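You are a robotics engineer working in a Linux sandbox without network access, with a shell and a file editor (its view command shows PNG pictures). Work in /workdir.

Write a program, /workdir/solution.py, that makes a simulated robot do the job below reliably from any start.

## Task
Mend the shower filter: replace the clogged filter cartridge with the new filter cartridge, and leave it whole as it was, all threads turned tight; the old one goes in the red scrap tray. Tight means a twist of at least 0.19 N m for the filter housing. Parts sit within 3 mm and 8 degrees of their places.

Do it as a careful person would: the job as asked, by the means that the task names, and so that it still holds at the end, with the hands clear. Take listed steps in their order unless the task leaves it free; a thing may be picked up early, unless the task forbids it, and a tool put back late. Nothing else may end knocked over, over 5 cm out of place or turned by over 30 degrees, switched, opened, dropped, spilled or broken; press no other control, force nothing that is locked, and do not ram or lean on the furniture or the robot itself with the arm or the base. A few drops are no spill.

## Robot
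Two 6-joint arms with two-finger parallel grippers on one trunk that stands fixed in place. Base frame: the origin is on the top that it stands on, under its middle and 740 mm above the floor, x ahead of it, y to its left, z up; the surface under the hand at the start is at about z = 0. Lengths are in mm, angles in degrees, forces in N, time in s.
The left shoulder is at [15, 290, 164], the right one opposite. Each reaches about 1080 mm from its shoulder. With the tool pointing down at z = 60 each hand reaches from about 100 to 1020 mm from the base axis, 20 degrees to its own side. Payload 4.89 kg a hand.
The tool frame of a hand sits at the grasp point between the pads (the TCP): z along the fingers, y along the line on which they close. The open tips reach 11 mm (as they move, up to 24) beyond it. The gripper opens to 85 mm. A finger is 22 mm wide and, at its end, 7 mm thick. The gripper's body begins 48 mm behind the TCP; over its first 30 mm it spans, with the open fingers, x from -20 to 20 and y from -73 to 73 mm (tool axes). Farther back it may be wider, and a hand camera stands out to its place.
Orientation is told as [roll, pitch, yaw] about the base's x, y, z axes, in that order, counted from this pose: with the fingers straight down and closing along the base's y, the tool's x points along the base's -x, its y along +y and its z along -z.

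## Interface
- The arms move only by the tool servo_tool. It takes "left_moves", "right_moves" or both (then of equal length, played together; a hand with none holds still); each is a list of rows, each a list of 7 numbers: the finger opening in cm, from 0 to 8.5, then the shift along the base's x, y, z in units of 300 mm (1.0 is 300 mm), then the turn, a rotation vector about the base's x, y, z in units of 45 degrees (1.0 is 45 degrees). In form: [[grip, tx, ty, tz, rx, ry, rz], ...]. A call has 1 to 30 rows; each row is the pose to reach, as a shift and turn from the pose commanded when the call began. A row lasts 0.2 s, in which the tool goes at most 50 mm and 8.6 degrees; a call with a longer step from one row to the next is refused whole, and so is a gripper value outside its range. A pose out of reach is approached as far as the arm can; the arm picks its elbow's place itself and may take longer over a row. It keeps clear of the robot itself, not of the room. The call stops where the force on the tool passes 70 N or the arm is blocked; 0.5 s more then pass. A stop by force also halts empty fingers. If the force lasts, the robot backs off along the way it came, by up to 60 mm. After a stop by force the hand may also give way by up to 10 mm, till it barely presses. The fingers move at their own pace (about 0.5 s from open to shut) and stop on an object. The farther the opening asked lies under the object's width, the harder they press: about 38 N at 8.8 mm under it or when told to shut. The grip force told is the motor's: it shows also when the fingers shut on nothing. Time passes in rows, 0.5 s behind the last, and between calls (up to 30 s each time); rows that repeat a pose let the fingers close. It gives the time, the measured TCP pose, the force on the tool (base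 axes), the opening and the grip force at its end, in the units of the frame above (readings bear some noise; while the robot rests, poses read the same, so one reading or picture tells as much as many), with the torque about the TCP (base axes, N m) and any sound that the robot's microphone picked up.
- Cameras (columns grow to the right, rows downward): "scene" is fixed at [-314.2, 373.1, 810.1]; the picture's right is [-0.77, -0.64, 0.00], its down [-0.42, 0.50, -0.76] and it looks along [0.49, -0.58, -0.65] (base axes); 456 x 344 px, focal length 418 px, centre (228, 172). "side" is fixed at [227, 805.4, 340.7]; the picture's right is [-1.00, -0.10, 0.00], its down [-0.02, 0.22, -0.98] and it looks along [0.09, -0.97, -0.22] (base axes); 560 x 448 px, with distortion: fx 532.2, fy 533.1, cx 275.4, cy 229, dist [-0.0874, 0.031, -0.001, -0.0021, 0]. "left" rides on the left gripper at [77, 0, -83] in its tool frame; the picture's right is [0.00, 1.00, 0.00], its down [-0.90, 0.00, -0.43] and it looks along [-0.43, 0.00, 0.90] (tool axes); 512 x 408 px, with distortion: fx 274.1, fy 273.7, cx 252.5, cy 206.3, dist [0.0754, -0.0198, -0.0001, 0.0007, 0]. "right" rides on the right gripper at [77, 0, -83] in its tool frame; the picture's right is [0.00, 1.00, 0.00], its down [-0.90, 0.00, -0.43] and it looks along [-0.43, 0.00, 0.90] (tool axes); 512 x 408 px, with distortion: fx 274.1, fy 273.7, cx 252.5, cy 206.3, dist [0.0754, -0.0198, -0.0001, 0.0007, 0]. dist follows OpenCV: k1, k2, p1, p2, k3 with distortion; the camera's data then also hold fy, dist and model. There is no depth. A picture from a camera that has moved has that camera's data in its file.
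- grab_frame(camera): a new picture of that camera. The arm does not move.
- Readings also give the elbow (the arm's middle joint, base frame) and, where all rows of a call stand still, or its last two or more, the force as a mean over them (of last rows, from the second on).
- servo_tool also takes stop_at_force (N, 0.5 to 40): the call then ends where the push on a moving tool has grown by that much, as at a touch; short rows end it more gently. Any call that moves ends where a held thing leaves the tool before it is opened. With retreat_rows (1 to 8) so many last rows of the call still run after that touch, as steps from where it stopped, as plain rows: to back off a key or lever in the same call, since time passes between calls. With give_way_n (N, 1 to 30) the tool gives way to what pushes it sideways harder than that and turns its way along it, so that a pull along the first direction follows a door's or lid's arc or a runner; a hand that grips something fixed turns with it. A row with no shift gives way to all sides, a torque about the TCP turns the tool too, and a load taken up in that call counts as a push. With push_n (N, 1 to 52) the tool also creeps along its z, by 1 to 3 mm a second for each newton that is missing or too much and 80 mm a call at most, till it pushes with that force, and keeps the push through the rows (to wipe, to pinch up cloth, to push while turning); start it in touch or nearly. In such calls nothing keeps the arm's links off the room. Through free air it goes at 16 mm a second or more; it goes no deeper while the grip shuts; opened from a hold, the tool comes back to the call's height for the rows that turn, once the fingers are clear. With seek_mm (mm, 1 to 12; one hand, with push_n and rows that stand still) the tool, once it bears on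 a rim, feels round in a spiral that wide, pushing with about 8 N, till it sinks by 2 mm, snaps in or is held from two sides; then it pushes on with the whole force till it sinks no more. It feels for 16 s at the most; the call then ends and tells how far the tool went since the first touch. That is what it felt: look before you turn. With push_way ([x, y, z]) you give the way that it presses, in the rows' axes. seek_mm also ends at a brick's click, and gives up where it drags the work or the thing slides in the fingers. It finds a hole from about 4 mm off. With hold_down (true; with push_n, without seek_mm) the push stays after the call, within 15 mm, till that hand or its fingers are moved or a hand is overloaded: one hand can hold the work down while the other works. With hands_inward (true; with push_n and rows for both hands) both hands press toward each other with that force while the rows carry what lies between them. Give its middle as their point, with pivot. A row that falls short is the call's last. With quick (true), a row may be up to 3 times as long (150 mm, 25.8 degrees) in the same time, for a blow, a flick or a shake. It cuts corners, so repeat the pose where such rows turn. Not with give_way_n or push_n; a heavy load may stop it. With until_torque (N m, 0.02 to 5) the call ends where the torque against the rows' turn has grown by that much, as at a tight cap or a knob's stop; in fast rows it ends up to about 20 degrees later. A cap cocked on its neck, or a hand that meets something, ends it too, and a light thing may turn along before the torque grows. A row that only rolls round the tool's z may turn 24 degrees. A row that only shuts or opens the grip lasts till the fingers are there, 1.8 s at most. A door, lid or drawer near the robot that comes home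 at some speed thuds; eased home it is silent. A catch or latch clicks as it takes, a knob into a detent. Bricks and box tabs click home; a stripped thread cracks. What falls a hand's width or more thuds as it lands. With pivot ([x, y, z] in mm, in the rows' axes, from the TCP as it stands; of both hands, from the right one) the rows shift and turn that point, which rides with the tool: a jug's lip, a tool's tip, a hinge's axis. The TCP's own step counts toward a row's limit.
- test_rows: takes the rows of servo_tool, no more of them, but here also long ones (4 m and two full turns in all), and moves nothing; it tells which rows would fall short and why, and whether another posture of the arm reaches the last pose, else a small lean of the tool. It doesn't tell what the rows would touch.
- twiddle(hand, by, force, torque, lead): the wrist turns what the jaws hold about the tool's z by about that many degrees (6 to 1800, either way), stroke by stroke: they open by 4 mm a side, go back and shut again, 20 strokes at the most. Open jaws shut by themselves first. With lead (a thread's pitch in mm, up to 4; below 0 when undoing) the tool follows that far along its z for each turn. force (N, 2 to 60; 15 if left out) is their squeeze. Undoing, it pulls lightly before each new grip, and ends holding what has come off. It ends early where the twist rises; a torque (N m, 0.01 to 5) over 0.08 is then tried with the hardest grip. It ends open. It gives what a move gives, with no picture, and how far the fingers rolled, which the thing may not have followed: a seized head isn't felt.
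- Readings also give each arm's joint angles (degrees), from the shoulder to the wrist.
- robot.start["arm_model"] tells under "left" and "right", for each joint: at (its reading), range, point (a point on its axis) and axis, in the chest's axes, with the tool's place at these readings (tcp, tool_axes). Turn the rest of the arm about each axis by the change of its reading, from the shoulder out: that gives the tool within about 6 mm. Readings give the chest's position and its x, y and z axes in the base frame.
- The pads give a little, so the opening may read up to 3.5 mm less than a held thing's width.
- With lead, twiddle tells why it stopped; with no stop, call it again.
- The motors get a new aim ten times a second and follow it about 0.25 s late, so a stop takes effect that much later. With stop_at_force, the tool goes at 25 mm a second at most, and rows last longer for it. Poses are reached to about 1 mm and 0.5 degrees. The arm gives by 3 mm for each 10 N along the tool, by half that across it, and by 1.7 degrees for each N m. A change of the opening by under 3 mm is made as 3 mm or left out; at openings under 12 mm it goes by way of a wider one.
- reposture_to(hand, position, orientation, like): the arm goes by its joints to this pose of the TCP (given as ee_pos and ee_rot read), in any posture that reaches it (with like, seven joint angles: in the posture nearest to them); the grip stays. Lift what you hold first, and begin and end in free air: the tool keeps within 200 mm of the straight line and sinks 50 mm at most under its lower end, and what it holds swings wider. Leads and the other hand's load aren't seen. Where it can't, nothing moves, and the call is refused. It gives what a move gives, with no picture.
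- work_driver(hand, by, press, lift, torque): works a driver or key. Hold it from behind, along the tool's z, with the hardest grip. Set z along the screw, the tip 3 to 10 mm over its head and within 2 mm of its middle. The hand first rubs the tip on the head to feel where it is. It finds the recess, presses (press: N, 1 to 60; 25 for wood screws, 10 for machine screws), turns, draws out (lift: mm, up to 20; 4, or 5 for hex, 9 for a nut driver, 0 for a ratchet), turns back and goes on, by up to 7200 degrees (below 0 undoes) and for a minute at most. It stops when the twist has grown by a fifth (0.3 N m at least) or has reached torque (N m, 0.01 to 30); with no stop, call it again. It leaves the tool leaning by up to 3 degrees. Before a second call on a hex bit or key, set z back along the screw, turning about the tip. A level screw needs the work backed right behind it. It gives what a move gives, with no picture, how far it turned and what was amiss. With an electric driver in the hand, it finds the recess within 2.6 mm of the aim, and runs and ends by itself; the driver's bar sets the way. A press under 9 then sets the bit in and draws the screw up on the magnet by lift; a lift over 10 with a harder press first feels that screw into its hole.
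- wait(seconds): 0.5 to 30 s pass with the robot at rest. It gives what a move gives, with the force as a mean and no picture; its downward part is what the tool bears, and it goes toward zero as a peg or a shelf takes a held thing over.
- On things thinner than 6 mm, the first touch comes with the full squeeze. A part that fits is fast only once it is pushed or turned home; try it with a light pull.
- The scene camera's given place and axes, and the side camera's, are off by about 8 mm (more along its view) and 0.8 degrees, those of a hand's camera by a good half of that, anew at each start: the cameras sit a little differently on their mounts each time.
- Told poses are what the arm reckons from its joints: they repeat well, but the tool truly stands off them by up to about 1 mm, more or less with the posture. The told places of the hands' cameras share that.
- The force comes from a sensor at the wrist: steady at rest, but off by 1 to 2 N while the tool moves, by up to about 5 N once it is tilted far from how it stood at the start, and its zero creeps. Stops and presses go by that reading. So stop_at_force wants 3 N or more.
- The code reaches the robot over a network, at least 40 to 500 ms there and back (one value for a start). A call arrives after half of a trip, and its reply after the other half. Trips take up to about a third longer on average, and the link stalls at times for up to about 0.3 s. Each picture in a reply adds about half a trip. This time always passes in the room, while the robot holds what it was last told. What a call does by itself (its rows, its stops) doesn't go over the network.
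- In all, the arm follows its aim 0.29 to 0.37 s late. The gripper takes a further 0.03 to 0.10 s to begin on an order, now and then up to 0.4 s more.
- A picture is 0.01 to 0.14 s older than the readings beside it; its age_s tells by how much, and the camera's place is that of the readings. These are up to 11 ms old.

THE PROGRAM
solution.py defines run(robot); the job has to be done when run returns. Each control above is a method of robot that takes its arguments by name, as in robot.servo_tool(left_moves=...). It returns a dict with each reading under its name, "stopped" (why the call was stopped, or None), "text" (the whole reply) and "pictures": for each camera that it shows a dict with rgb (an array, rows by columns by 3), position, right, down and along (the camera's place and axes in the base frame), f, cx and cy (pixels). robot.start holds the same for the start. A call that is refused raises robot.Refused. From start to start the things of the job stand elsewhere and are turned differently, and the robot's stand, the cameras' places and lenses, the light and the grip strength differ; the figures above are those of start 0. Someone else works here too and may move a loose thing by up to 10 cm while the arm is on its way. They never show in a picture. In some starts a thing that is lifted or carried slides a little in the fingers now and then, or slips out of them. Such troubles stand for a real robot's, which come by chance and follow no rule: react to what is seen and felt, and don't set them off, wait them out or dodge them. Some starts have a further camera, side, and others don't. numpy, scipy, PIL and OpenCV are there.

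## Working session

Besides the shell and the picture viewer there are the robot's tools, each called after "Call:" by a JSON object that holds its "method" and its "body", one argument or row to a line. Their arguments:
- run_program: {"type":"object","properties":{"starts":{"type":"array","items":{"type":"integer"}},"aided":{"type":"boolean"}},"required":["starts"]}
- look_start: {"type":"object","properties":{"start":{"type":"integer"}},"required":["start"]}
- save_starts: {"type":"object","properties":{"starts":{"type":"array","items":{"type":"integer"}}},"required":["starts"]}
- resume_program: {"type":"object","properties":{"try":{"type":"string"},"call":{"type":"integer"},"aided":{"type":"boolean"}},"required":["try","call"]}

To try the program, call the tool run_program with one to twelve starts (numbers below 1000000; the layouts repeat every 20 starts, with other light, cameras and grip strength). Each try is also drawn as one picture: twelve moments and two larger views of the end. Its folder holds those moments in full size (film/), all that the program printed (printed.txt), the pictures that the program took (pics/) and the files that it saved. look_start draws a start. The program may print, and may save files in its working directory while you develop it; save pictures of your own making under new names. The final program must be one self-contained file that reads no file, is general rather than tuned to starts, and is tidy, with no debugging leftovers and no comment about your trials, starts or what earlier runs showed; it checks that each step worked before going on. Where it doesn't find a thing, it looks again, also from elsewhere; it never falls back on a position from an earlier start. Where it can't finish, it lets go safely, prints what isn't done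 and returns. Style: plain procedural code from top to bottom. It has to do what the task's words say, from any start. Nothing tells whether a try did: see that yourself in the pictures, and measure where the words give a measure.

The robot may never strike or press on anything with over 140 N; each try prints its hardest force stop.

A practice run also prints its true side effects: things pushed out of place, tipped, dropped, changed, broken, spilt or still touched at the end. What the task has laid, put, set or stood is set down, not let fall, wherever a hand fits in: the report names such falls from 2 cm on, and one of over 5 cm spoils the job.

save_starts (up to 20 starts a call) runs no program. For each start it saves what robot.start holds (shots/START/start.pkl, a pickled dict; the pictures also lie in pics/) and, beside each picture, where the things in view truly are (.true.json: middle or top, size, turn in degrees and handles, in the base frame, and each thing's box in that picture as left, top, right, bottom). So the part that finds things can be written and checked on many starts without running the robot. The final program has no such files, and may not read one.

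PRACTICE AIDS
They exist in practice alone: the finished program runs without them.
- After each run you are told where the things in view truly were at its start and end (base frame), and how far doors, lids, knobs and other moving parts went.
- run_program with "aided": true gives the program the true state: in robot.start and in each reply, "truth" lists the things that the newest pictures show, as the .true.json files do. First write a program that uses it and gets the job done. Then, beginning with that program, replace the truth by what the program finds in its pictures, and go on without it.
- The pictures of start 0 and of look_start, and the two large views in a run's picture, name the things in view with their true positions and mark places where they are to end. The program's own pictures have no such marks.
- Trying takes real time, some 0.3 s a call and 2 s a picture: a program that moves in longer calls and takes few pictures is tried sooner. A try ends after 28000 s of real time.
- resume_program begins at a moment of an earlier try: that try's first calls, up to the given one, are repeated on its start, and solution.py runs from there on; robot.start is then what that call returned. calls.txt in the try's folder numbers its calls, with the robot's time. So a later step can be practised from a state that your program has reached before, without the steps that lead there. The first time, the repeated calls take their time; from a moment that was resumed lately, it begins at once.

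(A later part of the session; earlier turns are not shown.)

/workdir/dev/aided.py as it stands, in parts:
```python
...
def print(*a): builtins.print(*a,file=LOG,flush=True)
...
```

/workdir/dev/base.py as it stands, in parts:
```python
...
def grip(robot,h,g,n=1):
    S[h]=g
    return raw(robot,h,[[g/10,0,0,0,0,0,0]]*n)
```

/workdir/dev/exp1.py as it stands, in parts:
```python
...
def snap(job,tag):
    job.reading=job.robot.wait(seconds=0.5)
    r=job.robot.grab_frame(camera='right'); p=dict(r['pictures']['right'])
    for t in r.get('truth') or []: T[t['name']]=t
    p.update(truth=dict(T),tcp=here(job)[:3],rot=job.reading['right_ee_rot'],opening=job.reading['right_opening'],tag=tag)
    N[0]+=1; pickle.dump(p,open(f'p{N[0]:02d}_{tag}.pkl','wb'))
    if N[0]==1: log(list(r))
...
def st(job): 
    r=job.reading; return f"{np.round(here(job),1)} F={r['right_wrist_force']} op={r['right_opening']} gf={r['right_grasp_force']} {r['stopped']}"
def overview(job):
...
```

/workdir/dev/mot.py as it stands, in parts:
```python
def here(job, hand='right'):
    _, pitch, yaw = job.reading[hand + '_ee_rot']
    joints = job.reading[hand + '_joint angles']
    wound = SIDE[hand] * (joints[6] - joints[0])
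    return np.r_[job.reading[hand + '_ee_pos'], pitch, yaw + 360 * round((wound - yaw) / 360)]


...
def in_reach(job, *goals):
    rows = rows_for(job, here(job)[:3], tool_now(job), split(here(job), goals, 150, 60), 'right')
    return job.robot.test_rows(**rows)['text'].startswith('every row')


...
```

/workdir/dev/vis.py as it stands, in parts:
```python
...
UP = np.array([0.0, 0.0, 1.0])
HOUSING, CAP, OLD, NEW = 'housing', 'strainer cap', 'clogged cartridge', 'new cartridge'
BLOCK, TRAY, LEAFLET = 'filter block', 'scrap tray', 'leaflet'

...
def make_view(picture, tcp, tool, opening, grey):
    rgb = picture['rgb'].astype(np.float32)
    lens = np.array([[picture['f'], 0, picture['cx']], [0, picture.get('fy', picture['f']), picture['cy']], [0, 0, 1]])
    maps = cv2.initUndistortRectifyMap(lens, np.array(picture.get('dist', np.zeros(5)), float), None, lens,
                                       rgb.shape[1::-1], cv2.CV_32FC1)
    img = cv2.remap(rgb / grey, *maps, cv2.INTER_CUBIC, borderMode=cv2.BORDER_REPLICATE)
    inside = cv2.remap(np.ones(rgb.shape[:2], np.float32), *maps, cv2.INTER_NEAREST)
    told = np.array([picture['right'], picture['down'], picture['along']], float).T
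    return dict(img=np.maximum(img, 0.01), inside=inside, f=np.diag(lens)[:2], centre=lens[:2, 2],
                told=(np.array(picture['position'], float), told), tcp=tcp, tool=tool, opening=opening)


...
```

```bash
cd /workdir && grep -n -A3 "seek" runs/011_start11/log.txt | cut -c1-330 | head -20; grep -h "tight" runs/011_start12/log.txt | cut -c1-200; cat > dev/main.py <<'EOF'
"""Replaces the shower filter's cartridge, with the right arm and its hand camera.

Lengths are in mm and angles in degrees. A hand pose is [x, y, z, pitch, yaw], the jaws closing on a level line.
A round part's place is the middle of its foot followed by its axis; a flat thing's place is [x, y, heading].
"""
from types import SimpleNamespace

import cv2
import numpy as np
from scipy.optimize import least_squares
from scipy.spatial.transform import Rotation as Rot

HOUSING, CAP, OLD, NEW = 'housing', 'strainer cap', 'clogged cartridge', 'new cartridge'
BLOCK, TRAY, LEAFLET = 'filter block', 'scrap tray', 'leaflet'
FILTER, TABLE = 'filter', 'table'

# Heights count from the part's foot: grasp is the TCP's in a grip from above, waist is where a slanted grip holds,
# skin is where its colour is checked. seat is the height of the foot when the part is set on the filter.
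# A ring is (radius, height, the end it shows from, whether it shows from the side); a wall is (radius, from, to).
CARTRIDGE = dict(
    radius=21, height=80, seat=50, grasp=76, waist=46, shut=32, open=66, skin=36,
    rings=[(6.9, 80, 1, 1), (20.8, 72, 1, 1), (20.8, 63, 0, 1), (20.8, 9, 0, 1), (21, 0.5, -1, 1)],
    walls=[(20.8, 0, 72), (6.9, 72, 80)])
PARTS = {
    CAP: dict(
        radius=21, height=13, seat=122, grasp=24, waist=6.5, shut=37, open=62, skin=9, colour='blue',
        rings=[(14.7, 13, 1, 0), (20.8, 11.3, 1, 1), (21, 0.5, -1, 1)],
        walls=[(21, 0, 12)]),
    OLD: dict(CARTRIDGE, colour='brown'),
    HOUSING: dict(
        radius=29, height=96, seat=71, grasp=76, waist=58, shut=44, open=76, skin=80, colour='any',
        rings=[(9.4, 96, 1, 0), (13.3, 96, 1, 1), (24.9, 80, 1, 1), (27.7, 77, 1, 1), (26.7, 15.7, 0, 1),
               (29.1, 13.5, 0, 1), (28.6, 0.5, -1, 1)],
        walls=[(28.9, 0, 14), (27.3, 16, 77), (13.3, 80, 96)]),
    NEW: dict(CARTRIDGE, colour='grey'),
}
FLATS = {
    BLOCK: dict(colour='brown', solid=True, step=7, headings=np.arange(-90, 90, 10), least=0.35,
                corners=[(-45, -55, 22.7), (45, -55, 22.7), (45, 55, 22.7), (-45, 55, 22.7)]),
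    TRAY: dict(colour='red', solid=True, step=10, headings=np.arange(-90, 90, 10), least=0.35,
               corners=[(-74, -54, 30), (74, -54, 30), (74, 54, 30), (-74, 54, 30)]),
    LEAFLET: dict(colour='grey', solid=False, step=14, headings=np.arange(-60, 61, 4), least=0.2,
                  corners=[(0, -210, 0), (77, -210, 133), (77, 210, 133), (0, 210, 0)]),
}
LAYER = {OLD: 0, NEW: 0, CAP: 1, HOUSING: 2}
HOUSING_HOME, THREAD_PITCH, TIGHT = 62, 3, 0.33
TRAY_FLOOR, TRAY_HALF = 4, (73, 53)

UP = np.array([0.0, 0.0, 1.0])
SIDE = {'left': 1, 'right': -1}
ARM_BASE, WRIST_OFFSET = np.array([60.0, 420.0]), 133
WORK_MIDDLE, WORK_RADIUS = np.array([300.0, 0.0]), 480
LOOKOUTS = np.array([[230, -170, 420, 0, 0], [230, 110, 420, 0, 0], [400, -30, 420, 0, 170], [280, 120, 420, 0, 90],
                     [330, 280, 420, 0, 0], [280, -120, 420, 0, -90], [380, -320, 420, 0, 0]], float)
HOVER, MATCH, TRIES = 85, 0.45, 8


class Stuck(Exception):
    pass


def unit(v):
    return v / np.maximum(np.linalg.norm(v, axis=-1, keepdims=True), 1e-9)


def level(heading):
    return np.array([np.cos(np.radians(heading)), np.sin(np.radians(heading)), 0.0])


def wrapped(angle):
    return (angle + 180) % 360 - 180


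def disc(centre, radius, step):
    line = np.arange(-(radius // step), radius // step + 1) * step
    grid = np.stack(np.meshgrid(line, line), -1).reshape(-1, 2)
    return grid[np.linalg.norm(grid, axis=1) <= radius] + centre[:2]


def combine(firsts, seconds):
    return np.c_[np.repeat(firsts, len(seconds), 0), np.tile(seconds, (len(firsts), 1))].astype(float)


# ---------------------------------------------------------------- moving

def here(job, hand='right'):
    """The hand's pose, its yaw counted on past 180 as far as the wrist is wound."""
    _, pitch, yaw = job.reading[hand + '_ee_rot']
    joints = job.reading[hand + '_joint angles']
    wound = SIDE[hand] * (joints[6] - joints[0])
    return np.r_[job.reading[hand + '_ee_pos'], pitch, wound + wrapped(yaw - wound)]


def tool_now(job, hand='right'):
    return Rot.from_euler('xyz', job.reading[hand + '_ee_rot'], degrees=True) * Rot.from_rotvec([0, np.pi, 0])


def tool_of(pose):
    return Rot.from_euler('yz', pose[..., 3:] + [180, 0], degrees=True)


def raised(pose, dz):
    return pose + [0, 0, dz, 0, 0]


def bearing(point, hand='right'):
    """The yaw that has the wrist in the middle of its range at this point."""
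    x, y = point[0] - ARM_BASE[0], point[1] - SIDE[hand] * ARM_BASE[1]
    return np.degrees(np.arctan2(y, x) + SIDE[hand] * np.arcsin(min(1, WRIST_OFFSET / np.hypot(x, y))))


def finger_reach(opening):
    return 24 - 13 * (opening / 85) ** 2.6


def split(start, goals, step, turn):
    poses = [start]
    for goal in goals:
        way = goal - poses[-1]
        count = int(np.ceil(max(1, np.linalg.norm(way[:3]) / step, np.linalg.norm(way[3:]) / turn)))
        poses += list(np.linspace(poses[-1], goal, count + 1)[1:])
    return np.array(poses[1:])


def rows_for(job, origin, tool, poses, hand='right'):
    rows, last = [], np.zeros(3)
    for pose in poses:
        turn = (tool_of(pose) * tool.inv()).as_rotvec(degrees=True)
        last = min(turn, turn - 360 * unit(turn), key=lambda v: np.linalg.norm(v - last))
        rows.append([job.grip[hand] / 10, *((pose[:3] - origin) / 300).tolist(), *(last / 45).tolist()])
    return {hand + '_moves': rows}


def move(job, *goals, step=45, hand='right', **options):
    """Goes through the poses; False if the move was stopped."""
    poses = split(here(job, hand), goals, step, 7.5)
    origin, tool = here(job, hand)[:3], tool_now(job, hand)
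    for first in range(0, len(poses), 30):
        batch = poses[first:first + 30]
        job.reading = job.robot.servo_tool(**rows_for(job, origin, tool, batch, hand), **options)
        if job.reading['stopped']:
            return False
        origin, tool = batch[-1, :3], tool_of(batch[-1])
    return True


def spin(job, degrees, count, **options):
    """Turns the hand about the vertical in so many rows; False if the turn was stopped."""
    rows = [[job.grip['right'] / 10, 0, 0, 0, 0, 0, float(degrees) * (i + 1) / count / 45] for i in range(count)]
    job.reading = job.robot.servo_tool(right_moves=rows, **options)
    return not job.reading['stopped']


def jaws(job, opening):
    job.grip['right'] = opening
    spin(job, 0, 1)


def gripping(job):
    return job.reading['right_grasp_force'] > 3 or job.reading['right_opening'] > job.grip['right'] + 3


def park_left_arm(job):
    """Swings the left arm out to its own side."""
    start = here(job, 'left')
    angle = bearing(start, 'left')
    out = np.sqrt(max(0, np.hypot(*(start[:2] - ARM_BASE)) ** 2 - WRIST_OFFSET ** 2))
    way = [np.r_[start[:2], max(start[2], 400), 0, start[4]]]
    for t in np.linspace(0, 1, 13)[1:]:
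        swing = angle + (120 - angle) * t
        place = level(swing) * (out + (400 - out) * min(1, 3 * t)) + level(swing - 90) * WRIST_OFFSET
        way.append(np.r_[ARM_BASE + place[:2], 400, 0, start[4] + (120 - start[4]) * t])
    if not move(job, *way, hand='left'):
        raise Stuck('the left arm was stopped on its way to the side')


# ---------------------------------------------------------------- keeping clear

def seen_from(place, points):
    """Points in the axes of a flat thing."""
    offset = points[..., :2] - place[:2]
    return offset @ level(place[2])[:2], offset @ level(place[2] + 90)[:2]


def outside(place, half, points):
    """How far points lie outside a rectangle on the table; below zero inside."""
    x, y = np.abs(seen_from(place, points))
    x, y = x - half[0], y - half[1]
    return np.hypot(np.maximum(x, 0), np.maximum(y, 0)) + np.minimum(np.maximum(x, y), 0)


def gaps(job, points, skip=()):
    """The distance from each point to the nearest known thing."""
    z = points[..., 2]
    posts = [((0, 0), 70, 130), (ARM_BASE, 80, 150), (ARM_BASE * [1, -1], 80, 150)]
    prisms = [(np.linalg.norm(points[..., :2] - at, axis=-1) - radius, z - top) for at, radius, top in posts]
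    for name, place in job.places.items():
        if name in skip:
            continue
        if name == BLOCK:
            prisms.append((outside(place, (45, 72), points), z - 24))
            prisms.append((np.linalg.norm(points[..., :2] - place[:2], axis=-1) - 34, z - 74))
        elif name == TRAY:
            prisms.append((np.abs(outside(place, TRAY_HALF, points)) - 3, z - 30))
        elif name == LEAFLET:
            x, y = seen_from(place, points)
            prisms.append((np.abs(y) - 210, np.max([0.5 * z - 0.87 * x, x - 193, z - 265], 0)))
        else:
            along = (points - place[:3]) @ place[3:]
            across = np.linalg.norm(points - place[:3] - along[..., None] * place[3:], axis=-1)
            prisms.append((across - PARTS[name]['radius'], np.maximum(-along, along - PARTS[name]['height'])))
    return np.min([np.hypot(np.maximum(a, 0), np.maximum(b, 0)) + np.minimum(np.maximum(a, b), 0)
                   for a, b in prisms], 0)


def hand_balls(poses, opening):
    """Middles and radii of balls that cover the hand at each pose, the two fingertips first."""
    half = opening / 2
    balls = [(0, side * y, z, r) for y, z, r in [(half + 4, 12, 11), (half + 10, -10, 14), (half / 2 + 32, -35, 18),
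                                                 (52, -63, 22)] for side in (1, -1)]
    balls = np.array(balls + [(0, 0, -95, 45), (85, 0, -93, 32), (0, 0, -160, 45), (0, 0, -215, 50), (0, 0, -280, 90)])
    return poses[:, None, :3] + balls[:, :3] @ tool_of(poses).as_matrix().transpose(0, 2, 1), balls[:, 3]


def choose(job, poses, costs, opening, skip):
    """The index of the cheapest pose that has room and that the arm reaches from above, or None."""
    middles, radii = hand_balls(poses, opening)
    room = np.minimum((gaps(job, middles, skip) - radii).min(1), (middles[..., 2] - radii)[:, 4:].min(1) + 10)
    costs = costs - np.minimum(room, 30) + 0.02 * np.abs(poses[:, 4] - here(job)[4])
    for i in [i for i in np.argsort(costs) if room[i] > 1][:80]:
        way = split(here(job), [*crossing(job, raised(poses[i], HOVER)), poses[i]], 150, 60)
        if job.robot.test_rows(**rows_for(job, here(job)[:3], tool_now(job), way))['text'].startswith('every row'):
            return i
    return None


def crossing(job, goal):
    """The two ends of the lowest level path to above the goal that clears everything."""
    start = here(job)
    for z in np.arange(max(start[2], goal[2]), 500, 10):
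        ends = [np.r_[pose[:2], z, pose[3:]] for pose in (start, goal)]
        poses = split(ends[0], ends, 20, 15)
        middles, radii = hand_balls(poses, job.grip['right'])
        if job.hold:
            part = PARTS[job.hold.name]
            feet, axes = np.split(np.array([held_place(pose, job.hold.lie) for pose in poses])[:, None], 2, -1)
            middles = np.concatenate([middles, feet + axes * [[[10], [part['height'] - 10]]]], 1)
            radii = np.r_[radii, part['radius'], part['radius']]
        if (np.minimum(gaps(job, middles), middles[..., 2] - PARTS[HOUSING]['height']) - radii).min() > 3:
            break
    return ends


def travel_over(job, goal):
    """Rises and crosses to above the goal."""
    up, over = crossing(job, goal)
    return move(job, up, step=20 if job.hold else 45) and move(job, over, step=30 if job.hold else 45)


def travel(job, goal):
    return travel_over(job, goal) and move(job, goal)


# ---------------------------------------------------------------- pictures

def look(job):
    """A picture of the hand camera, free of distortion and in shares of the table's colour."""
    job.reading = job.robot.wait(seconds=0.5)
    picture = job.robot.grab_frame(camera='right')['pictures']['right']
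    rgb = picture['rgb'].astype(np.float32)
    if job.table_colour is None:
        job.table_colour = np.median(rgb[:len(rgb) * 3 // 5].reshape(-1, 3), 0)
    focal, centre = np.array([picture['f'], picture.get('fy', picture['f'])]), np.array([picture['cx'], picture['cy']])
    lens = np.r_[np.c_[np.diag(focal), centre], [UP]]
    maps = cv2.initUndistortRectifyMap(lens, np.array(picture.get('dist', [0] * 5), float), None, lens,
                                       rgb.shape[1::-1], cv2.CV_32FC1)
    img = cv2.remap(rgb / job.table_colour, *maps, cv2.INTER_CUBIC, borderMode=cv2.BORDER_REPLICATE)
    view = aimed(dict(img=np.maximum(img, 0.01), focal=focal, centre=centre,
                      told_eye=np.array(picture['position'], float),
                      told_axes=np.array([picture['right'], picture['down'], picture['along']], float).T), job.mount)
    view['free'] = without_fingers(job, view, cv2.remap(np.ones_like(rgb[..., 0]), *maps, cv2.INTER_NEAREST))
    return view


def aimed(view, mount):
    """The view with its camera shifted and turned on its mount."""
    return dict(view, eye=view['told_eye'] + view['told_axes'] @ mount[:3],
                axes=view['told_axes'] @ Rot.from_rotvec(mount[3:6], degrees=True).as_matrix())


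def pixels(view, points):
    local = (points - view['eye']) @ view['axes']
    return view['centre'] + view['focal'] * local[..., :2] / np.maximum(local[..., 2:], 1)


def sample(img, uv):
    grid = uv.reshape(-1, uv.shape[-2], 2).astype(np.float32)
    return cv2.remap(img, grid, None, cv2.INTER_LINEAR).reshape(uv.shape[:-1] + img.shape[2:])


def without_fingers(job, view, mask):
    half, tip = job.reading['right_opening'] / 2, finger_reach(job.reading['right_opening'])
    for side in (1, -1):
        for piece in ([(12, half, tip + 1), (12, half + 9, tip + 1), (12, half, -18), (14, half + 14, -18)],
                      [(14, half + 2, -18), (16, half + 20, -20), (18, 74, -42), (18, 74, -60), (18, half / 2, -60)]):
            corners = [(front * x, side * y, z) for x, y, z in piece for front in (1, -1)]
            uv = pixels(view, here(job)[:3] + tool_now(job).apply(corners))
            cv2.fillConvexPoly(mask, cv2.convexHull(np.round(uv).astype(np.int32)), 0)
    return cv2.erode(mask, np.ones((3, 3)), borderValue=0)


def colour_mask(view, colour):
    r, g, b = cv2.split(cv2.GaussianBlur(view['img'], (0, 0), 1))
    warm, yellow = (r - b) / (r + b), (g - b) / (r + b)
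    masks = {'any': g > 0, 'blue': warm < -0.18, 'grey': np.abs(warm) < 0.14,
             'brown': (warm > 0.17) & (yellow > 0.25 * warm), 'red': (warm > 0.25) & (yellow < 0.2 * warm)}
    return masks[colour].astype(np.float32)


def edge_field(view, name, blur):
    """Edge normals, about 1 long on a clear edge: pointing into a flat thing, at twice their angle for a part."""
    if name in PARTS or name == LEAFLET:
        img = 2 * np.sqrt(view['img'])
    else:
        img = colour_mask(view, FLATS[name]['colour'])
    img = cv2.GaussianBlur(img, (0, 0), blur)
    gx, gy = (np.atleast_3d(cv2.Sobel(img, cv2.CV_32F, *way)) * (blur + 0.5) / 8 for way in ((1, 0), (0, 1)))
    xx, yy, xy = (gx * gx).mean(2), (gy * gy).mean(2), (gx * gy).mean(2)
    if name in PARTS:
        return np.dstack([xx - yy, 2 * xy]) / (xx + yy + 0.025 ** 2)[..., None]
    return np.dstack([gx.mean(2), gy.mean(2)]) / np.sqrt(xx + yy + 0.08 ** 2)[..., None]


def blur_for(view, point, mm):
    return max(0.7, mm * view['focal'][0] / np.linalg.norm(view['eye'] - point))


# ---------------------------------------------------------------- outlines

def round_outline(part, places, eye):
    """Points on the edges that the eye sees, the piece of edge that each stands for, and points for the colour."""
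    foot, axis = places[:, None, :3], unit(places[:, None, 3:])
    above = ((eye - foot) * axis).sum(-1, keepdims=True)
    near = eye - foot - above * axis
    graze = np.minimum(part['radius'] / np.linalg.norm(near, axis=-1, keepdims=True), 1)
    near = unit(near)
    side = np.cross(axis, near)
    points, pieces = [], []
    for radius, height, end, wall in part['rings']:
        count = int(radius * 0.6) + 8
        span = np.where(end * (above - height) > 0, np.pi, wall * np.arccos(graze))
        turn = span * ((2 * np.arange(count)[:, None] + 1) / count - 1)
        points.append(foot + height * axis + radius * (np.cos(turn) * near + np.sin(turn) * side))
        pieces.append((np.cos(turn) * side - np.sin(turn) * near) * 2 * radius * span / count)
    for radius, low, high in part['walls']:
        count = int((high - low) / 9) + 2
        heights = low + (high - low) * (np.arange(count)[:, None] + 0.5) / count
        for flank in (side, -side):
            points.append(foot + heights * axis + radius * (graze * near + np.sqrt(1 - graze ** 2) * flank))
            pieces.append(np.repeat(axis * (graze < 1) * (high - low) / count, count, 1))
    turn = np.linspace(0, 2 * np.pi, 10, endpoint=False)[:, None]
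    skin = foot + part['skin'] * axis + 0.85 * part['radius'] * (np.cos(turn) * near + np.sin(turn) * side)
    return np.concatenate(points, 1), np.concatenate(pieces, 1), skin


def flat_outline(flat, places, eye):
    """As round_outline; where a solid thing shows a wall, its outline runs along that wall's foot."""
    corners = np.array(flat['corners'], float)
    sides = np.roll(corners, -1, 0) - corners
    rim = (corners[:, None] + sides[:, None] * np.linspace(0.08, 0.92, 16)[:, None]).reshape(-1, 3)
    turn = Rot.from_rotvec(places[:, 2:] * UP, degrees=True).as_matrix().transpose(0, 2, 1)
    shift = places[:, None] * [1, 1, 0]
    points, pieces = rim @ turn + shift, np.repeat(sides / 16, 16, 0) @ turn
    if flat['solid']:
        points[..., 2] *= np.cross(pieces, eye - points)[..., 2] > 0
    return points, pieces, (0.88 * rim[::3] + 0.12 * corners.mean(0)) @ turn + shift


def trace(view, name, places):
    """The outline in the picture for each place: points, normals, lengths of their pieces, and colour points."""
    outline, shape = (round_outline, PARTS[name]) if name in PARTS else (flat_outline, FLATS[name])
    points, pieces, skin = outline(shape, places, view['eye'])
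    uv = pixels(view, points)
    along = (pixels(view, points + 0.01 * pieces) - uv) * 100
    return uv, unit(along[..., ::-1] * [1, -1]), np.linalg.norm(along, axis=-1), pixels(view, skin)


def scores(views, name, places, mm):
    """How well, up to 1, the thing at each place fits the views that show it best, give or take mm."""
    result = np.zeros((len(views), len(places)))
    middle = places.mean(0)[:3] * [1, 1, name in PARTS]
    for row, view in zip(result, views):
        colour = colour_mask(view, {**PARTS, **FLATS}[name]['colour']) * view['free']
        field = edge_field(view, name, blur_for(view, middle, mm))
        for first in range(0, len(places), 2000):
            uv, normal, length, skin = trace(view, name, places[first:first + 2000])
            if name in PARTS:
                normal = np.stack([normal[..., 0] ** 2 - normal[..., 1] ** 2, 2 * normal.prod(-1)], -1)
            seen = length * sample(view['free'], uv)
            edges = ((sample(field, uv) * normal).sum(-1) * seen).sum(1) / np.maximum(seen.sum(1), 0.7 * length.sum(1))
            coloured = (sample(colour, skin).sum(1) + 0.1) / (sample(view['free'], skin).sum(1) + 0.2)
            row[first:first + 2000] = edges * np.minimum(coloured / 0.6, 1)
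    return np.sort(result, 0)[-2 if name in PARTS else -3:].mean(0)


def nearest_edges(view, name, place, reach):
    """The edge point nearest to each outline point, with the outline's normal scaled by how clear that edge is."""
    uv, normal, length, _ = (a[0] for a in trace(view, name, place[None]))
    offsets = np.arange(-reach - 1, reach + 1.1, 0.5)
    profile = sample(cv2.GaussianBlur(view['img'], (0, 0), 0.7), uv[:, None] + offsets[:, None] * normal[:, None])
    slope = (profile[:, 4:] - profile[:, :-4]) / 2
    slope = np.linalg.norm(slope, axis=-1) if name in PARTS else np.maximum(slope[..., 0] - slope[..., 2], 0)
    offsets = offsets[2:-2]
    best = np.clip(np.argmax(slope * (1 - 0.5 * (offsets / reach) ** 2), 1), 1, len(offsets) - 2)
    before, peak, after = (slope[np.arange(len(uv)), best + k] for k in (-1, 0, 1))
    fine = np.clip(0.25 * (before - after) / np.minimum(before - 2 * peak + after, -1e-6), -0.5, 0.5)
    weight = peak ** 2 / (peak ** 2 + 0.03 ** 2) * (peak >= 0.9 * np.maximum(before, after))
    weight *= sample(view['free'], uv) * np.minimum(length / 4, 1)
    return uv + (offsets[best] + fine)[:, None] * normal, normal * np.sqrt(weight)[:, None]


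def misses(view, name, place, edges, normals):
    return ((trace(view, name, place[None])[0][0] - edges) * normals).sum(1)


def fit(views, name, place, ways):
    """Shifts a part's place along the ways, each as long as it is likely, till its outline lies on the edges."""
    x = np.zeros(len(ways))
    for mm in (2.5, 1.5, 1, 1):
        found = [(view, nearest_edges(view, name, place + x @ ways, max(2, blur_for(view, place[:3], mm))))
                 for view in views]
        x = least_squares(lambda x: np.concatenate([misses(v, name, place + x @ ways, *e) for v, e in found] + [x]),
                          x, loss='soft_l1', f_scale=0.4, max_nfev=8).x
    place = place + x @ ways
    return np.r_[place[:3], unit(place[3:])]


def best_match(views, name, places, ways, mm, fits=3):
    """Fits the part from the most promising of the places; gives the best place and its score."""
    rough, starts = scores(views, name, places, mm), []
    for i in np.argsort(-rough)[:400]:
        apart = all(np.linalg.norm((places[i] - other) * [1, 1, 1, 20, 20, 20]) > 4 * mm for other in starts)
        if not starts or (apart and len(starts) < fits and rough[i] > 0.7 * rough.max()):
            starts.append(places[i])
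    fitted = np.array([fit(views, name, place, ways) for place in starts])
    fine = scores(views, name, fitted, 0.5)
    return fitted[fine.argmax()], fine.max()


# ---------------------------------------------------------------- finding things

SLIDES = np.diag([10, 10, 0, 0, 0, 0.0])[:2]
ANY_WAY = np.diag([10, 10, 4, 0.1, 0.1, 0.1])


def on_filter(job, name):
    place = job.places.get(name)
    return place is not None and place[2] > 40 and np.linalg.norm(place[:2] - job.places[BLOCK][:2]) < 16


def floor_under(job, points):
    if TRAY not in job.places:
        return np.zeros(points.shape[:-1])
    return TRAY_FLOOR * (outside(job.places[TRAY], TRAY_HALF, points) < 0)


def middle_of(name, place):
    return place[:3] + place[3:] * PARTS[name]['height'] / 2


def find_flat(views, name, centre=WORK_MIDDLE, radius=WORK_RADIUS, headings=None):
    flat = FLATS[name]
    spots = disc(centre, radius, flat['step'])
    if flat['solid']:
        near = [sample(cv2.dilate(colour_mask(v, flat['colour']), np.ones((41, 41))),
                       pixels(v, combine(spots, [[25]]))) for v in views]
        spots = np.r_[spots[np.sum(near, 0) > 1], [centre[:2]]]
    places = combine(spots, np.c_[flat['headings'] if headings is None else headings])
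    place = places[scores(views, name, places, flat['step'] / 2).argmax()]
    places = combine(disc(place, flat['step'] * 1.2, flat['step'] / 4), np.c_[place[2] + np.arange(-7, 8)])
    fine = scores(views, name, places, flat['step'] / 4)
    return places[fine.argmax()] if fine.max() > flat['least'] else None


def resting_places(job, views, name):
    """Where the part could be: on the filter, or standing, upended or lying wherever the table isn't bare."""
    part = PARTS[name]
    spots = combine(disc(WORK_MIDDLE, WORK_RADIUS, 4), [[15]])
    spots = spots[gaps(job, spots, [name]) > 3]
    busy = 0
    for view in views:
        strength = np.linalg.norm(edge_field(view, name, 1), axis=-1) * view['free']
        uv = pixels(view, spots).reshape(-1, 1, 2)
        busy += np.concatenate([sample(cv2.blur(strength, (21, 21)), uv[i:i + 30000])[:, 0]
                                for i in range(0, len(uv), 30000)]) > 0.2
    spots = spots[busy >= 2]
    spots[:, 2] = floor_under(job, spots)
    lies = [np.r_[0, 0, 0, UP], np.r_[UP * part['height'], -UP]]
    lies += [np.r_[UP * part['radius'] - level(h) * part['height'] / 2, level(h)] for h in range(0, 360, 15)]
    loose = (np.pad(spots, ((0, 0), (0, 3)))[:, None] + lies).reshape(-1, 6)
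    stacked = combine(disc(job.places[BLOCK], 9, 3), [np.r_[part['seat'] + dz, UP] for dz in range(-9, 27, 3)])
    return np.r_[loose, stacked]


def search(job, views, name):
    place, score = best_match(views, name, resting_places(job, views, name), ANY_WAY, 2, fits=10)
    middle = middle_of(name, place)
    level_height = floor_under(job, middle) + PARTS[name]['height'] / 2
    if abs(place[5]) > 0.985 and abs(middle[2] - level_height) < 5:
        axis = UP * np.sign(place[5])
        place = np.r_[np.r_[middle[:2], level_height] - axis * PARTS[name]['height'] / 2, axis]
    return place if score > MATCH else None


def still_there(job, views, name, radius, mm):
    """The part's place, if it is within the radius of where it was last seen."""
    place = job.places[name]
    found, score = best_match(views, name, combine(disc(place, radius, 1.5 * mm), [place[2:]]), SLIDES, mm)
    return found if score > MATCH else None


def covered(job, name):
    return on_filter(job, name) and any(on_filter(job, other) for other in PARTS if LAYER[other] > LAYER[name])


def look_round(job, views=(), least=2):
    """Brings the places of the tray and of all uncovered loose parts up to date, from as many lookouts as it takes."""
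    views, found = list(views), {job.hold.name} if job.hold else set()
    for lookout in [None] + list(LOOKOUTS[len(views):]):
        if lookout is not None:
            travel(job, lookout)
            views.append(look(job))
        if len(views) < least:
            continue
        if TRAY not in found:
            tray = job.places.get(TRAY)
            tray = find_flat(views, TRAY, *([] if tray is None else [tray, 130]))
            if tray is not None:
                job.places[TRAY] = tray
                found.add(TRAY)
        for name in [n for n in PARTS if n in job.places and n not in found and not covered(job, n)]:
            if still_there(job, views, name, 4, 1.5) is not None:
                found.add(name)
            elif len(views) > 2:
                del job.places[name]
        for name in [n for n in PARTS if n not in job.places and n not in found and len(views) > 2]:
            place = search(job, views, name)
            if place is not None:
                job.places[name] = place
                job.done.discard(name)
                found.add(name)
        if TRAY in found and all(name in found or covered(job, name) for name in PARTS):
            return


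def calibrate(job, views, near_views):
    """Finds how the camera sits on its mount, and the filter's axis, from the block's top and the housing's rims."""
    guess = np.r_[np.zeros(6), job.places[BLOCK]]
    spread = np.r_[5, 5, 9, 0.5, 0.5, 0.5, 30, 30, 10]
    x = np.r_[job.mount, job.places[BLOCK]]

    def place_of(name, x):
        return x[6:] if name == BLOCK else np.r_[x[6:8], HOUSING_HOME, UP]

    for reach in (6, 4, 2.5, 2.5) if near_views else (12, 7, 4, 2.5):
        found = []
        for view, name in [(v, BLOCK) for v in views + near_views] + [(v, HOUSING) for v in near_views]:
            view = aimed(view, x)
            edges, normals = nearest_edges(view, name, place_of(name, x), reach)
            if name == BLOCK:
                rim, brown = flat_outline(FLATS[BLOCK], x[None, 6:], view['eye'])[0][0], colour_mask(view, 'brown')
                sight = rim + (view['eye'] - rim) * np.linspace(0, 125, 14)[:, None, None] / view['eye'][2]
                clear = (rim[:, 2] > 0) & (np.linalg.norm(sight[..., :2] - x[6:8], axis=-1).min(0) > 33)
                clear &= sample(brown, edges + 3 * unit(normals)) > sample(brown, edges - 3 * unit(normals)) + 0.5
                normals = normals * clear[:, None]
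            found.append((view, name, edges, normals))
        x = least_squares(lambda x: np.concatenate([misses(aimed(v, x), n, place_of(n, x), *e) for v, n, *e in found]
                                                   + [0.3 * (x - guess) / spread]),
                          x, loss='soft_l1', f_scale=0.3, x_scale=spread, max_nfev=30).x
    job.mount, job.places[BLOCK], job.places[HOUSING] = x[:6], x[6:], place_of(HOUSING, x)
    if scores([aimed(v, x) for v in near_views or views], HOUSING, job.places[HOUSING][None], 1.5)[0] < 0.35:
        raise Stuck('the housing was not seen on the filter block')


def survey(job):
    """Finds the filter, trains the camera on it, and finds the other things."""
    views, block = [], None
    move(job, np.r_[here(job)[:2], LOOKOUTS[0, 2], here(job)[3:]])
    for lookout in LOOKOUTS:
        if block is None:
            move(job, lookout)
            views.append(look(job))
            block = find_flat(views, BLOCK) if len(views) > 2 else None
    if block is None:
        raise Stuck('the filter was not found')
    job.places[BLOCK] = block
    leaflet = find_flat(views, LEAFLET)
    if leaflet is not None:
        job.places[LEAFLET] = leaflet
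    yaw, above = bearing(block), []
    for turn, z in ((135, 320), (45, 230), (-45, 320), (-135, 230)):
        travel(job, np.r_[block[:2] + 45 * level(yaw + turn)[:2], z, 0, yaw + turn])
        above.append(look(job))
    calibrate(job, views + above, [])
    near = []
    if not reach_round_housing(job, yaw + 30):
        raise Stuck('the hand was stopped on its way to the housing')
    for turn in (0, -180):
        spin(job, turn, 1 - turn // 20)
        near.append(look(job))
    calibrate(job, views + above, near)
    for name in (OLD, CAP):
        job.places[name] = np.r_[job.places[BLOCK][:2], PARTS[name]['seat'], UP]
    look_round(job, [aimed(view, job.mount) for view in views])


# ---------------------------------------------------------------- taking and putting

def lie_in_hand(pose, place):
    """A part's foot along the tool's x and z, and its axis's lean about the closing line against the tool."""
    foot = tool_of(pose).inv().apply(place[:3] - pose[:3])
    return np.array([foot[0], foot[2], np.degrees(np.arctan2(place[3:] @ level(pose[4]), place[5])) - pose[3]])


def held_place(pose, lie):
    lean = np.radians(pose[3] + lie[2])
    return np.r_[pose[:3] + tool_of(pose).apply([lie[0], 0, lie[1]]), np.sin(lean) * level(pose[4]) + np.cos(lean) * UP]


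def off_the_floor(pose, floor, opening):
    """The pose, raised if need be so that the fingertips stay over the floor."""
    pitch = np.radians(pose[3])
    tips = pose[2] - finger_reach(opening) * np.cos(pitch) - 11 * abs(np.sin(pitch))
    return raised(pose, max(0, floor + 2 - tips))


def plan_grasp(job, name):
    """The hand's pose, and the pitch at which the part is to be set down: upright, or on its side if it is upended."""
    part, place = PARTS[name], job.places[name]
    foot, axis = place[:3], place[3:]
    yaws = np.arange(0, 360, 15)
    if np.hypot(*axis[:2]) > 0.1:
        yaws = np.degrees(np.arctan2(axis[1], axis[0])) + np.array([0, 180])
    options = []
    for yaw in bearing(foot) + wrapped(yaws - bearing(foot)):
        lean = np.degrees(np.arctan2(axis @ level(yaw), axis[2]))
        turns = [0] if name == OLD and abs(lean) > 25 else [lean] if abs(lean) < 135 else [90, -90]
        for turn, slant in [(turn, slant) for turn in turns for slant in (0, 30, -35, 45, 60, 75)]:
            pose = np.r_[foot + part['grasp'] * axis, turn + slant, yaw]
            if slant or abs(lean) > 25:
                pose[:3] = foot + part['waist'] * axis - 12 * tool_of(pose).apply(UP)
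            if -36 < pose[3] < 61 and abs(yaw - bearing(foot)) < 176:
                options.append(np.r_[off_the_floor(pose, floor_under(job, foot), 2 * part['radius']), slant])
    options = np.reshape(options, (-1, 6))
    skip = [name] + [other for other in PARTS if on_filter(job, name) and on_filter(job, other)]
    best = choose(job, options[:, :5], np.abs(options[:, 5]), part['open'], skip) if len(options) else None
    if best is None:
        raise Stuck(f'the hand has no way to grip the {name}')
    return options[best, :5], options[best, 5]


def take(job, name):
    """Grips the part, looking on the way whether it is still there."""
    part = PARTS[name]
    if name == HOUSING and on_filter(job, name) and job.places[name][2] < part['seat'] + 3:
        return unscrew(job)
    jaws(job, part['open'])
    pose, pitch = plan_grasp(job, name)
    if not travel(job, raised(pose, HOVER)):
        return False
    for radius in (14, 6):
        place = still_there(job, [look(job)], name, radius, 1)
        if place is None:
            return False
        pose[:2] += place[:2] - job.places[name][:2]
        job.places[name] = place
        if here(job)[2] > pose[2] + 50:
            move(job, raised(pose, 50), step=20)
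        if not move(job, pose, pose, step=5, stop_at_force=8):
            return False
    return close_on(job, name, pitch)


def close_on(job, name, pitch=0):
    jaws(job, PARTS[name]['shut'])
    if not gripping(job):
        jaws(job, PARTS[name]['open'])
        return False
    job.hold = SimpleNamespace(name=name, lie=lie_in_hand(here(job), job.places.pop(name)), pitch=pitch)
    job.done.discard(name)
    job.housing_turn -= here(job)[4] * (name == HOUSING)
    return True


def open_up(job):
    """Lets go where the hand is."""
    name = job.hold.name
    if gripping(job):
        job.places[name] = held_place(here(job), job.hold.lie)
    job.housing_turn += here(job)[4] * (name == HOUSING)
    job.hold = None
    jaws(job, PARTS[name]['open'])


def check_lie(job):
    """Looks whether the part has slid or tipped between the fingers."""
    pose, hold, view = here(job), job.hold, look(job)
    tool, place = tool_of(pose), held_place(pose, hold.lie)
    pad = pose[:3] + tool.apply([0, 0, 10])
    closing, places = tool.apply([0, 1, 0]), []
    for tip in np.arange(-16, 17, 2):
        turn = Rot.from_rotvec(closing * tip, degrees=True)
        places += [np.r_[pad + turn.apply(place[:3] - pad) + tool.apply([x, 0, z]), turn.apply(place[3:])]
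                   for x, z in disc(np.array([0, 3]), 10.5, 1.5)]
    ways = np.r_[np.c_[tool.apply(np.diag([3, 1, 3])), np.zeros((3, 3))],
                 [0.05 * np.r_[np.cross(closing, place[:3] - pad), np.cross(closing, place[3:])]]]
    found, score = best_match([view], hold.name, np.array(places), ways, 1)
    change = lie_in_hand(pose, found) - hold.lie
    change[2] = wrapped(change[2])
    if score > MATCH and (np.abs(change) > [1.5, 2, 2.5]).any():
        hold.lie = hold.lie + change
        hold.pitch -= change[2]


def put_pose(job, spot, yaw):
    """The hand's pose that has the held part resting on the spot."""
    part, pose = PARTS[job.hold.name], np.array([0, 0, 0, job.hold.pitch, yaw], float)
    place = held_place(pose, job.hold.lie)
    half = abs(place[5]) * part['height'] / 2 + np.hypot(*place[3:5]) * part['radius']
    pose[:3] = spot + half * UP - middle_of(job.hold.name, place)
    return pose


def free_spots(job):
    """Roomy spots on the table near the filter, the best first."""
    spots = combine(combine(np.c_[110:500:15], np.c_[-330:331:15]), [[0]])
    room = np.minimum(gaps(job, spots + 10 * UP), 95) - 1000 * floor_under(job, spots)
    room -= 0.1 * np.linalg.norm(spots[:, :2] - job.places[BLOCK][:2], axis=1)
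    room -= 1000 * (np.linalg.norm(spots[:, :2] - ARM_BASE * [1, -1], axis=1) < 300)
    best = []
    while len(best) < 6:
        best.append(spots[room.argmax()])
        room -= 1000 * (np.linalg.norm(spots - best[-1], axis=1) < 60)
    return best


def plan_put(job, where):
    """The spot for the held part and the hand's yaw there, or None."""
    name, skip = job.hold.name, []
    if where == FILTER:
        spots, skip = [np.r_[job.places[BLOCK][:2], PARTS[name]['seat']]], [n for n in PARTS if on_filter(job, n)]
    else:
        spots = [np.r_[job.places[TRAY][:2], TRAY_FLOOR]] if where == TRAY else free_spots(job)
    as_it_was = where == FILTER and name == HOUSING
    yaws = np.arange(0, 360, 15) + (-job.housing_turn if as_it_was else here(job)[4])
    options = [(spot, yaw, 8 * rank + as_it_was * abs(wrapped(yaw + job.housing_turn)) * 2)
               for rank, spot in enumerate(spots) for yaw in bearing(spot) + wrapped(yaws - bearing(spot))]
    poses = np.array([off_the_floor(put_pose(job, spot, yaw), spot[2], 42) for spot, yaw, _ in options])
    best = choose(job, poses, np.array([option[2] for option in options]), PARTS[name]['open'], skip)
    return None if best is None else options[best][:2]


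def lower(job, pose):
    """Sinks to the pose or to the first touch; gives how far above the pose the hand has stopped."""
    if move(job, raised(pose, 10), step=5, stop_at_force=4):
        move(job, raised(pose, -5), step=2.5, stop_at_force=4)
    return here(job)[2] - pose[2]


def put(job, where):
    """Carries the held part to the filter, the tray or a free spot and sets it down; False if it isn't set there."""
    name, plan = job.hold.name, plan_put(job, where)
    if plan is None:
        return False
    spot, yaw = plan
    beside = put_pose(job, spot, yaw)
    if where == FILTER:
        beside[:3] += 60 * level(yaw + 90) * np.sign(level(yaw + 90) @ (here(job)[:3] - spot))
    if not (travel_over(job, beside) and gripping(job)):
        return False
    check_lie(job)
    pose = off_the_floor(put_pose(job, spot, yaw), spot[2], 42) if where != FILTER else put_pose(job, spot, yaw)
    if not travel_over(job, pose):
        return False
    high = lower(job, pose)
    if where == FILTER and gripping(job):
        spin(job, 0, 8, push_n=8, give_way_n=1)
        if here(job)[2] - pose[2] > 3 and gripping(job):
            spin(job, 0, 3, push_n=8, seek_mm=4)
        high = here(job)[2] - pose[2]
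    if high > 12 or not gripping(job):
        return False
    open_up(job)
    return inspect(job, name, where)


def inspect(job, name, where):
    """Draws the open hand up and sees, from two heights, whether the part rests as it should."""
    views = [look(job)]
    move(job, raised(here(job), HOVER), step=20)
    views.append(look(job))
    place = job.places[name]
    places = combine(disc(place, 4.5, 1.5), [place[2:] + [dz, 0, 0, 0] for dz in np.arange(-12, 4, 1.5)])
    place, score = best_match(views, name, places, ANY_WAY, 1)
    if score < MATCH:
        del job.places[name]
        return False
    job.places[name] = came_to_rest(job, name, place)
    if where == FILTER:
        off = place[:3] - np.r_[job.places[BLOCK][:2], PARTS[name]['seat']]
        return np.hypot(*off[:2]) < 2.7 and off[2] < 2.2 and np.hypot(*place[3:5]) < 0.09
    return True


def transfer(job, name, where):
    """Brings the part to the filter, to the tray or off the filter, finding it anew after any mishap."""
    for attempt in range(TRIES):
        if attempt or job.hands_on:
            look_round(job, least=2 + min(attempt, 1))
        job.hands_on = True
        if where == FILTER and not all(below in job.done for below in (NEW, CAP) if LAYER[below] < LAYER[name]):
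            return False
        if name not in job.places:
            continue
        if where == TABLE and not on_filter(job, name):
            return True
        if where == TRAY and name in job.done and floor_under(job, middle_of(name, job.places[name])):
            return True
        if not take(job, name):
            continue
        there = where if where == TRAY or abs(job.hold.pitch) + abs(job.hold.lie[2]) < 20 else TABLE
        if put(job, there) and there == where:
            if where != TABLE:
                job.done.add(name)
            if where != TRAY:
                return True
        set_down_anywhere(job)
    raise Stuck(f'the {name} could not be moved' if name in job.places else f'the {name} was not found')


def set_down_anywhere(job):
    """Frees the hand if it still holds a part."""
    for _ in range(3):
        if job.hold and gripping(job) and not put(job, TABLE) and job.hold and gripping(job):
            look_round(job)
    if job.hold:
        if gripping(job):
            lower(job, np.r_[here(job)[:2], 25, here(job)[3:]])
        open_up(job)


# ---------------------------------------------------------------- the thread

def reach_round_housing(job, yaw):
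    pose = np.r_[job.places[BLOCK][:2], job.places[HOUSING][2] + PARTS[HOUSING]['grasp'], 0, yaw]
    jaws(job, 85)
    if np.linalg.norm(here(job)[:3] - pose[:3]) > 10 and not travel(job, raised(pose, 45)):
        return False
    return move(job, pose, pose, step=5, stop_at_force=8)


def unscrew(job):
    """Turns the housing stroke by stroke till a light pull lifts it; it is then in the hand."""
    if not reach_round_housing(job, bearing(job.places[BLOCK]) - 150):
        return False
    for _ in range(8):
        if not close_on(job, HOUSING):
            return False
        turned = spin(job, 300, 15, push_n=4, push_way=[0, 0, 1])
        if turned and move(job, raised(here(job), 6), step=2, stop_at_force=6) and gripping(job):
            job.hold.lie = np.array([0, PARTS[HOUSING]['grasp'], 0.0])
            return True
        open_up(job)
        if not turned:
            return False
        spin(job, -300, 13)
    raise Stuck('the housing does not come off')


def screw_home(job):
    """Runs the housing down its thread, slowly at the end, and turns it tight; False if it isn't home and tight."""
    yaw, tight = bearing(job.places[BLOCK]) + 150, False
    to_go = 360 * (min(job.places[HOUSING][2], PARTS[HOUSING]['seat']) - HOUSING_HOME) / THREAD_PITCH
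    if not reach_round_housing(job, yaw):
        return False
    for _ in range(7):
        zero = job.reading['right_moment'][2]
        if not close_on(job, HOUSING):
            return False
        if to_go > 400:
            runs = spin(job, -300, 20, push_n=4, until_torque=0.2)
        else:
            runs = all(spin(job, -100, 30, push_n=4, until_torque=0.15) for _ in range(3))
        for _ in range(0 if runs else 12):
            if not tight:
                spin(job, -2, 2)
                tight = job.reading['right_moment'][2] - zero > TIGHT
        to_go -= yaw - here(job)[4]
        open_up(job)
        if tight:
            break
        spin(job, yaw - here(job)[4], 15)
        move(job, np.r_[job.places[BLOCK][:2], here(job)[2], 0, yaw])
    return inspect(job, HOUSING, FILTER) and tight and job.places[HOUSING][2] < HOUSING_HOME + 2


# ---------------------------------------------------------------- the job

def assemble(job):
    """Stacks the parts on the head; a part that is knocked off on the way is put on again first."""
    for _ in range(3):
        for name in (NEW, CAP, HOUSING):
            if name not in job.done:
                for above in (HOUSING, CAP):
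                    if LAYER[above] > LAYER[name] and on_filter(job, above):
                        transfer(job, above, TABLE)
                transfer(job, name, FILTER)
        if HOUSING in job.done and screw_home(job):
            return
        job.done.discard(HOUSING)
    raise Stuck('the housing is not home and tight')


def run(robot):
    job = SimpleNamespace(robot=robot, reading=robot.start, grip={'left': 85, 'right': 85}, mount=np.zeros(6),
                          table_colour=None, places={}, hold=None, done=set(), housing_turn=0, hands_on=False)
    steps = ['unscrew the housing', 'take off the strainer cap', 'put the clogged cartridge in the tray',
             'fit the new cartridge, the cap and the housing']
    try:
        park_left_arm(job)
        survey(job)
        for name, where in ((HOUSING, TABLE), (CAP, TABLE), (OLD, TRAY)):
            transfer(job, name, where)
            steps.pop(0)
        assemble(job)
        steps = ['see that the clogged cartridge is still in the tray']
        transfer(job, OLD, TRAY)
        print('The filter is mended and tight, and the clogged cartridge is in the tray.')
    except (Stuck, robot.Refused) as reason:
        print(f'Stopped: {reason}. Not done: {"; ".join(steps)}.')
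        set_down_anywhere(job)
        jaws(job, 85)
        move(job, np.r_[here(job)[:2], LOOKOUTS[0, 2], here(job)[3:]])
EOF
python3 - <<'EOF'
s=open('/workdir/dev/main.py').read()
a=s.index('def search(job'); b=s.index('def still_there')
s=s[:a]+'''def came_to_rest(job, name, place):
    """The place, set square on its floor if it is nearly so."""
    half, middle = PARTS[name]['height'] / 2, middle_of(name, place)
    square = np.r_[middle[:2], floor_under(job, middle) + half]
    if abs(place[5]) > 0.985 and abs(middle[2] - square[2]) < 5:
        axis = UP * np.sign(place[5])
        return np.r_[square - axis * half, axis]
    return place


def search(job, views, name):
    place, score = best_match(views, name, resting_places(job, views, name), ANY_WAY, 2, fits=10)
    return came_to_rest(job, name, place) if score > MATCH else None


'''+s[b:]
open('/workdir/dev/main.py','w').write(s)
EOF
wc -l dev/main.py
```

```text
34:  seek t=176.2 p=[358.8, -79.5, 131.4] r=[1.0, -0.7, 176.6] F=[-8.7, -4.2, 8.5] Mz=-0.12 op=41.0 gf=39.2 N[357.0, -80.0, 91.0]y121.0t2
35-  left N[355.0, -80.0, 90.0]y121.0t0
36-strainer cap
37-  grip t=189.8 p=[160.4, 35.9, 24.3] r=[0.2, -0.1, -178.9] F=[-0.2, 0.0, 1.0] Mz=0.0 op=40.3 gf=10.3 C[160.0, 36.0, 6.0]y-61.0t0
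 tight t=275.6 p=[254.0, -80.1, 138.4] r=[-0.2, 0.5, 24.6] F=[0.5, -0.4, 0.3] Mz=0.22 op=54.8 gf=40.6 H[255.0, -80.0, 110.0]y59.0t0
 tight t=276.9 p=[254.0, -80.1, 138.4] r=[-0.2, 0.5, 22.7] F=[0.6, 0.4, 0.5] Mz=0.23 op=54.8 gf=40.9 H[255.0, -80.0, 110.0]y57.0t0
 tight t=278.3 p=[254.0, -80.1, 138.4] r=[-0.1, 0.5, 20.6] F=[0.5, 0.0, 0.3] Mz=0.27 op=54.8 gf=40.1 H[255.0, -80.0, 110.0]y55.0t0
 tight t=279.8 p=[254.0, -80.1, 138.4] r=[-0.1, 0.5, 18.7] F=[0.4, -0.3, -0.1] Mz=0.3 op=54.8 gf=40.2 H[255.0, -80.0, 110.0]y53.0t0
 tight t=281.2 p=[254.0, -80.1, 138.4] r=[-0.1, 0.5, 16.7] F=[0.4, 0.0, -0.2] Mz=0.32 op=54.8 gf=40.4 H[255.0, -80.0, 110.0]y51.0t0
 tight t=282.6 p=[254.0, -80.0, 138.4] r=[-0.1, 0.5, 14.8] F=[0.6, -0.3, 0.9] Mz=0.32 op=54.8 gf=40.1 H[255.0, -80.0, 110.0]y49.0t0
 tight t=284.0 p=[254.0, -80.0, 138.4] r=[-0.1, 0.5, 12.9] F=[0.1, -0.1, 0.8] Mz=0.36 op=54.8 gf=40.9 H[255.0, -80.0, 110.0]y48.0t0
948 dev/main.py
```

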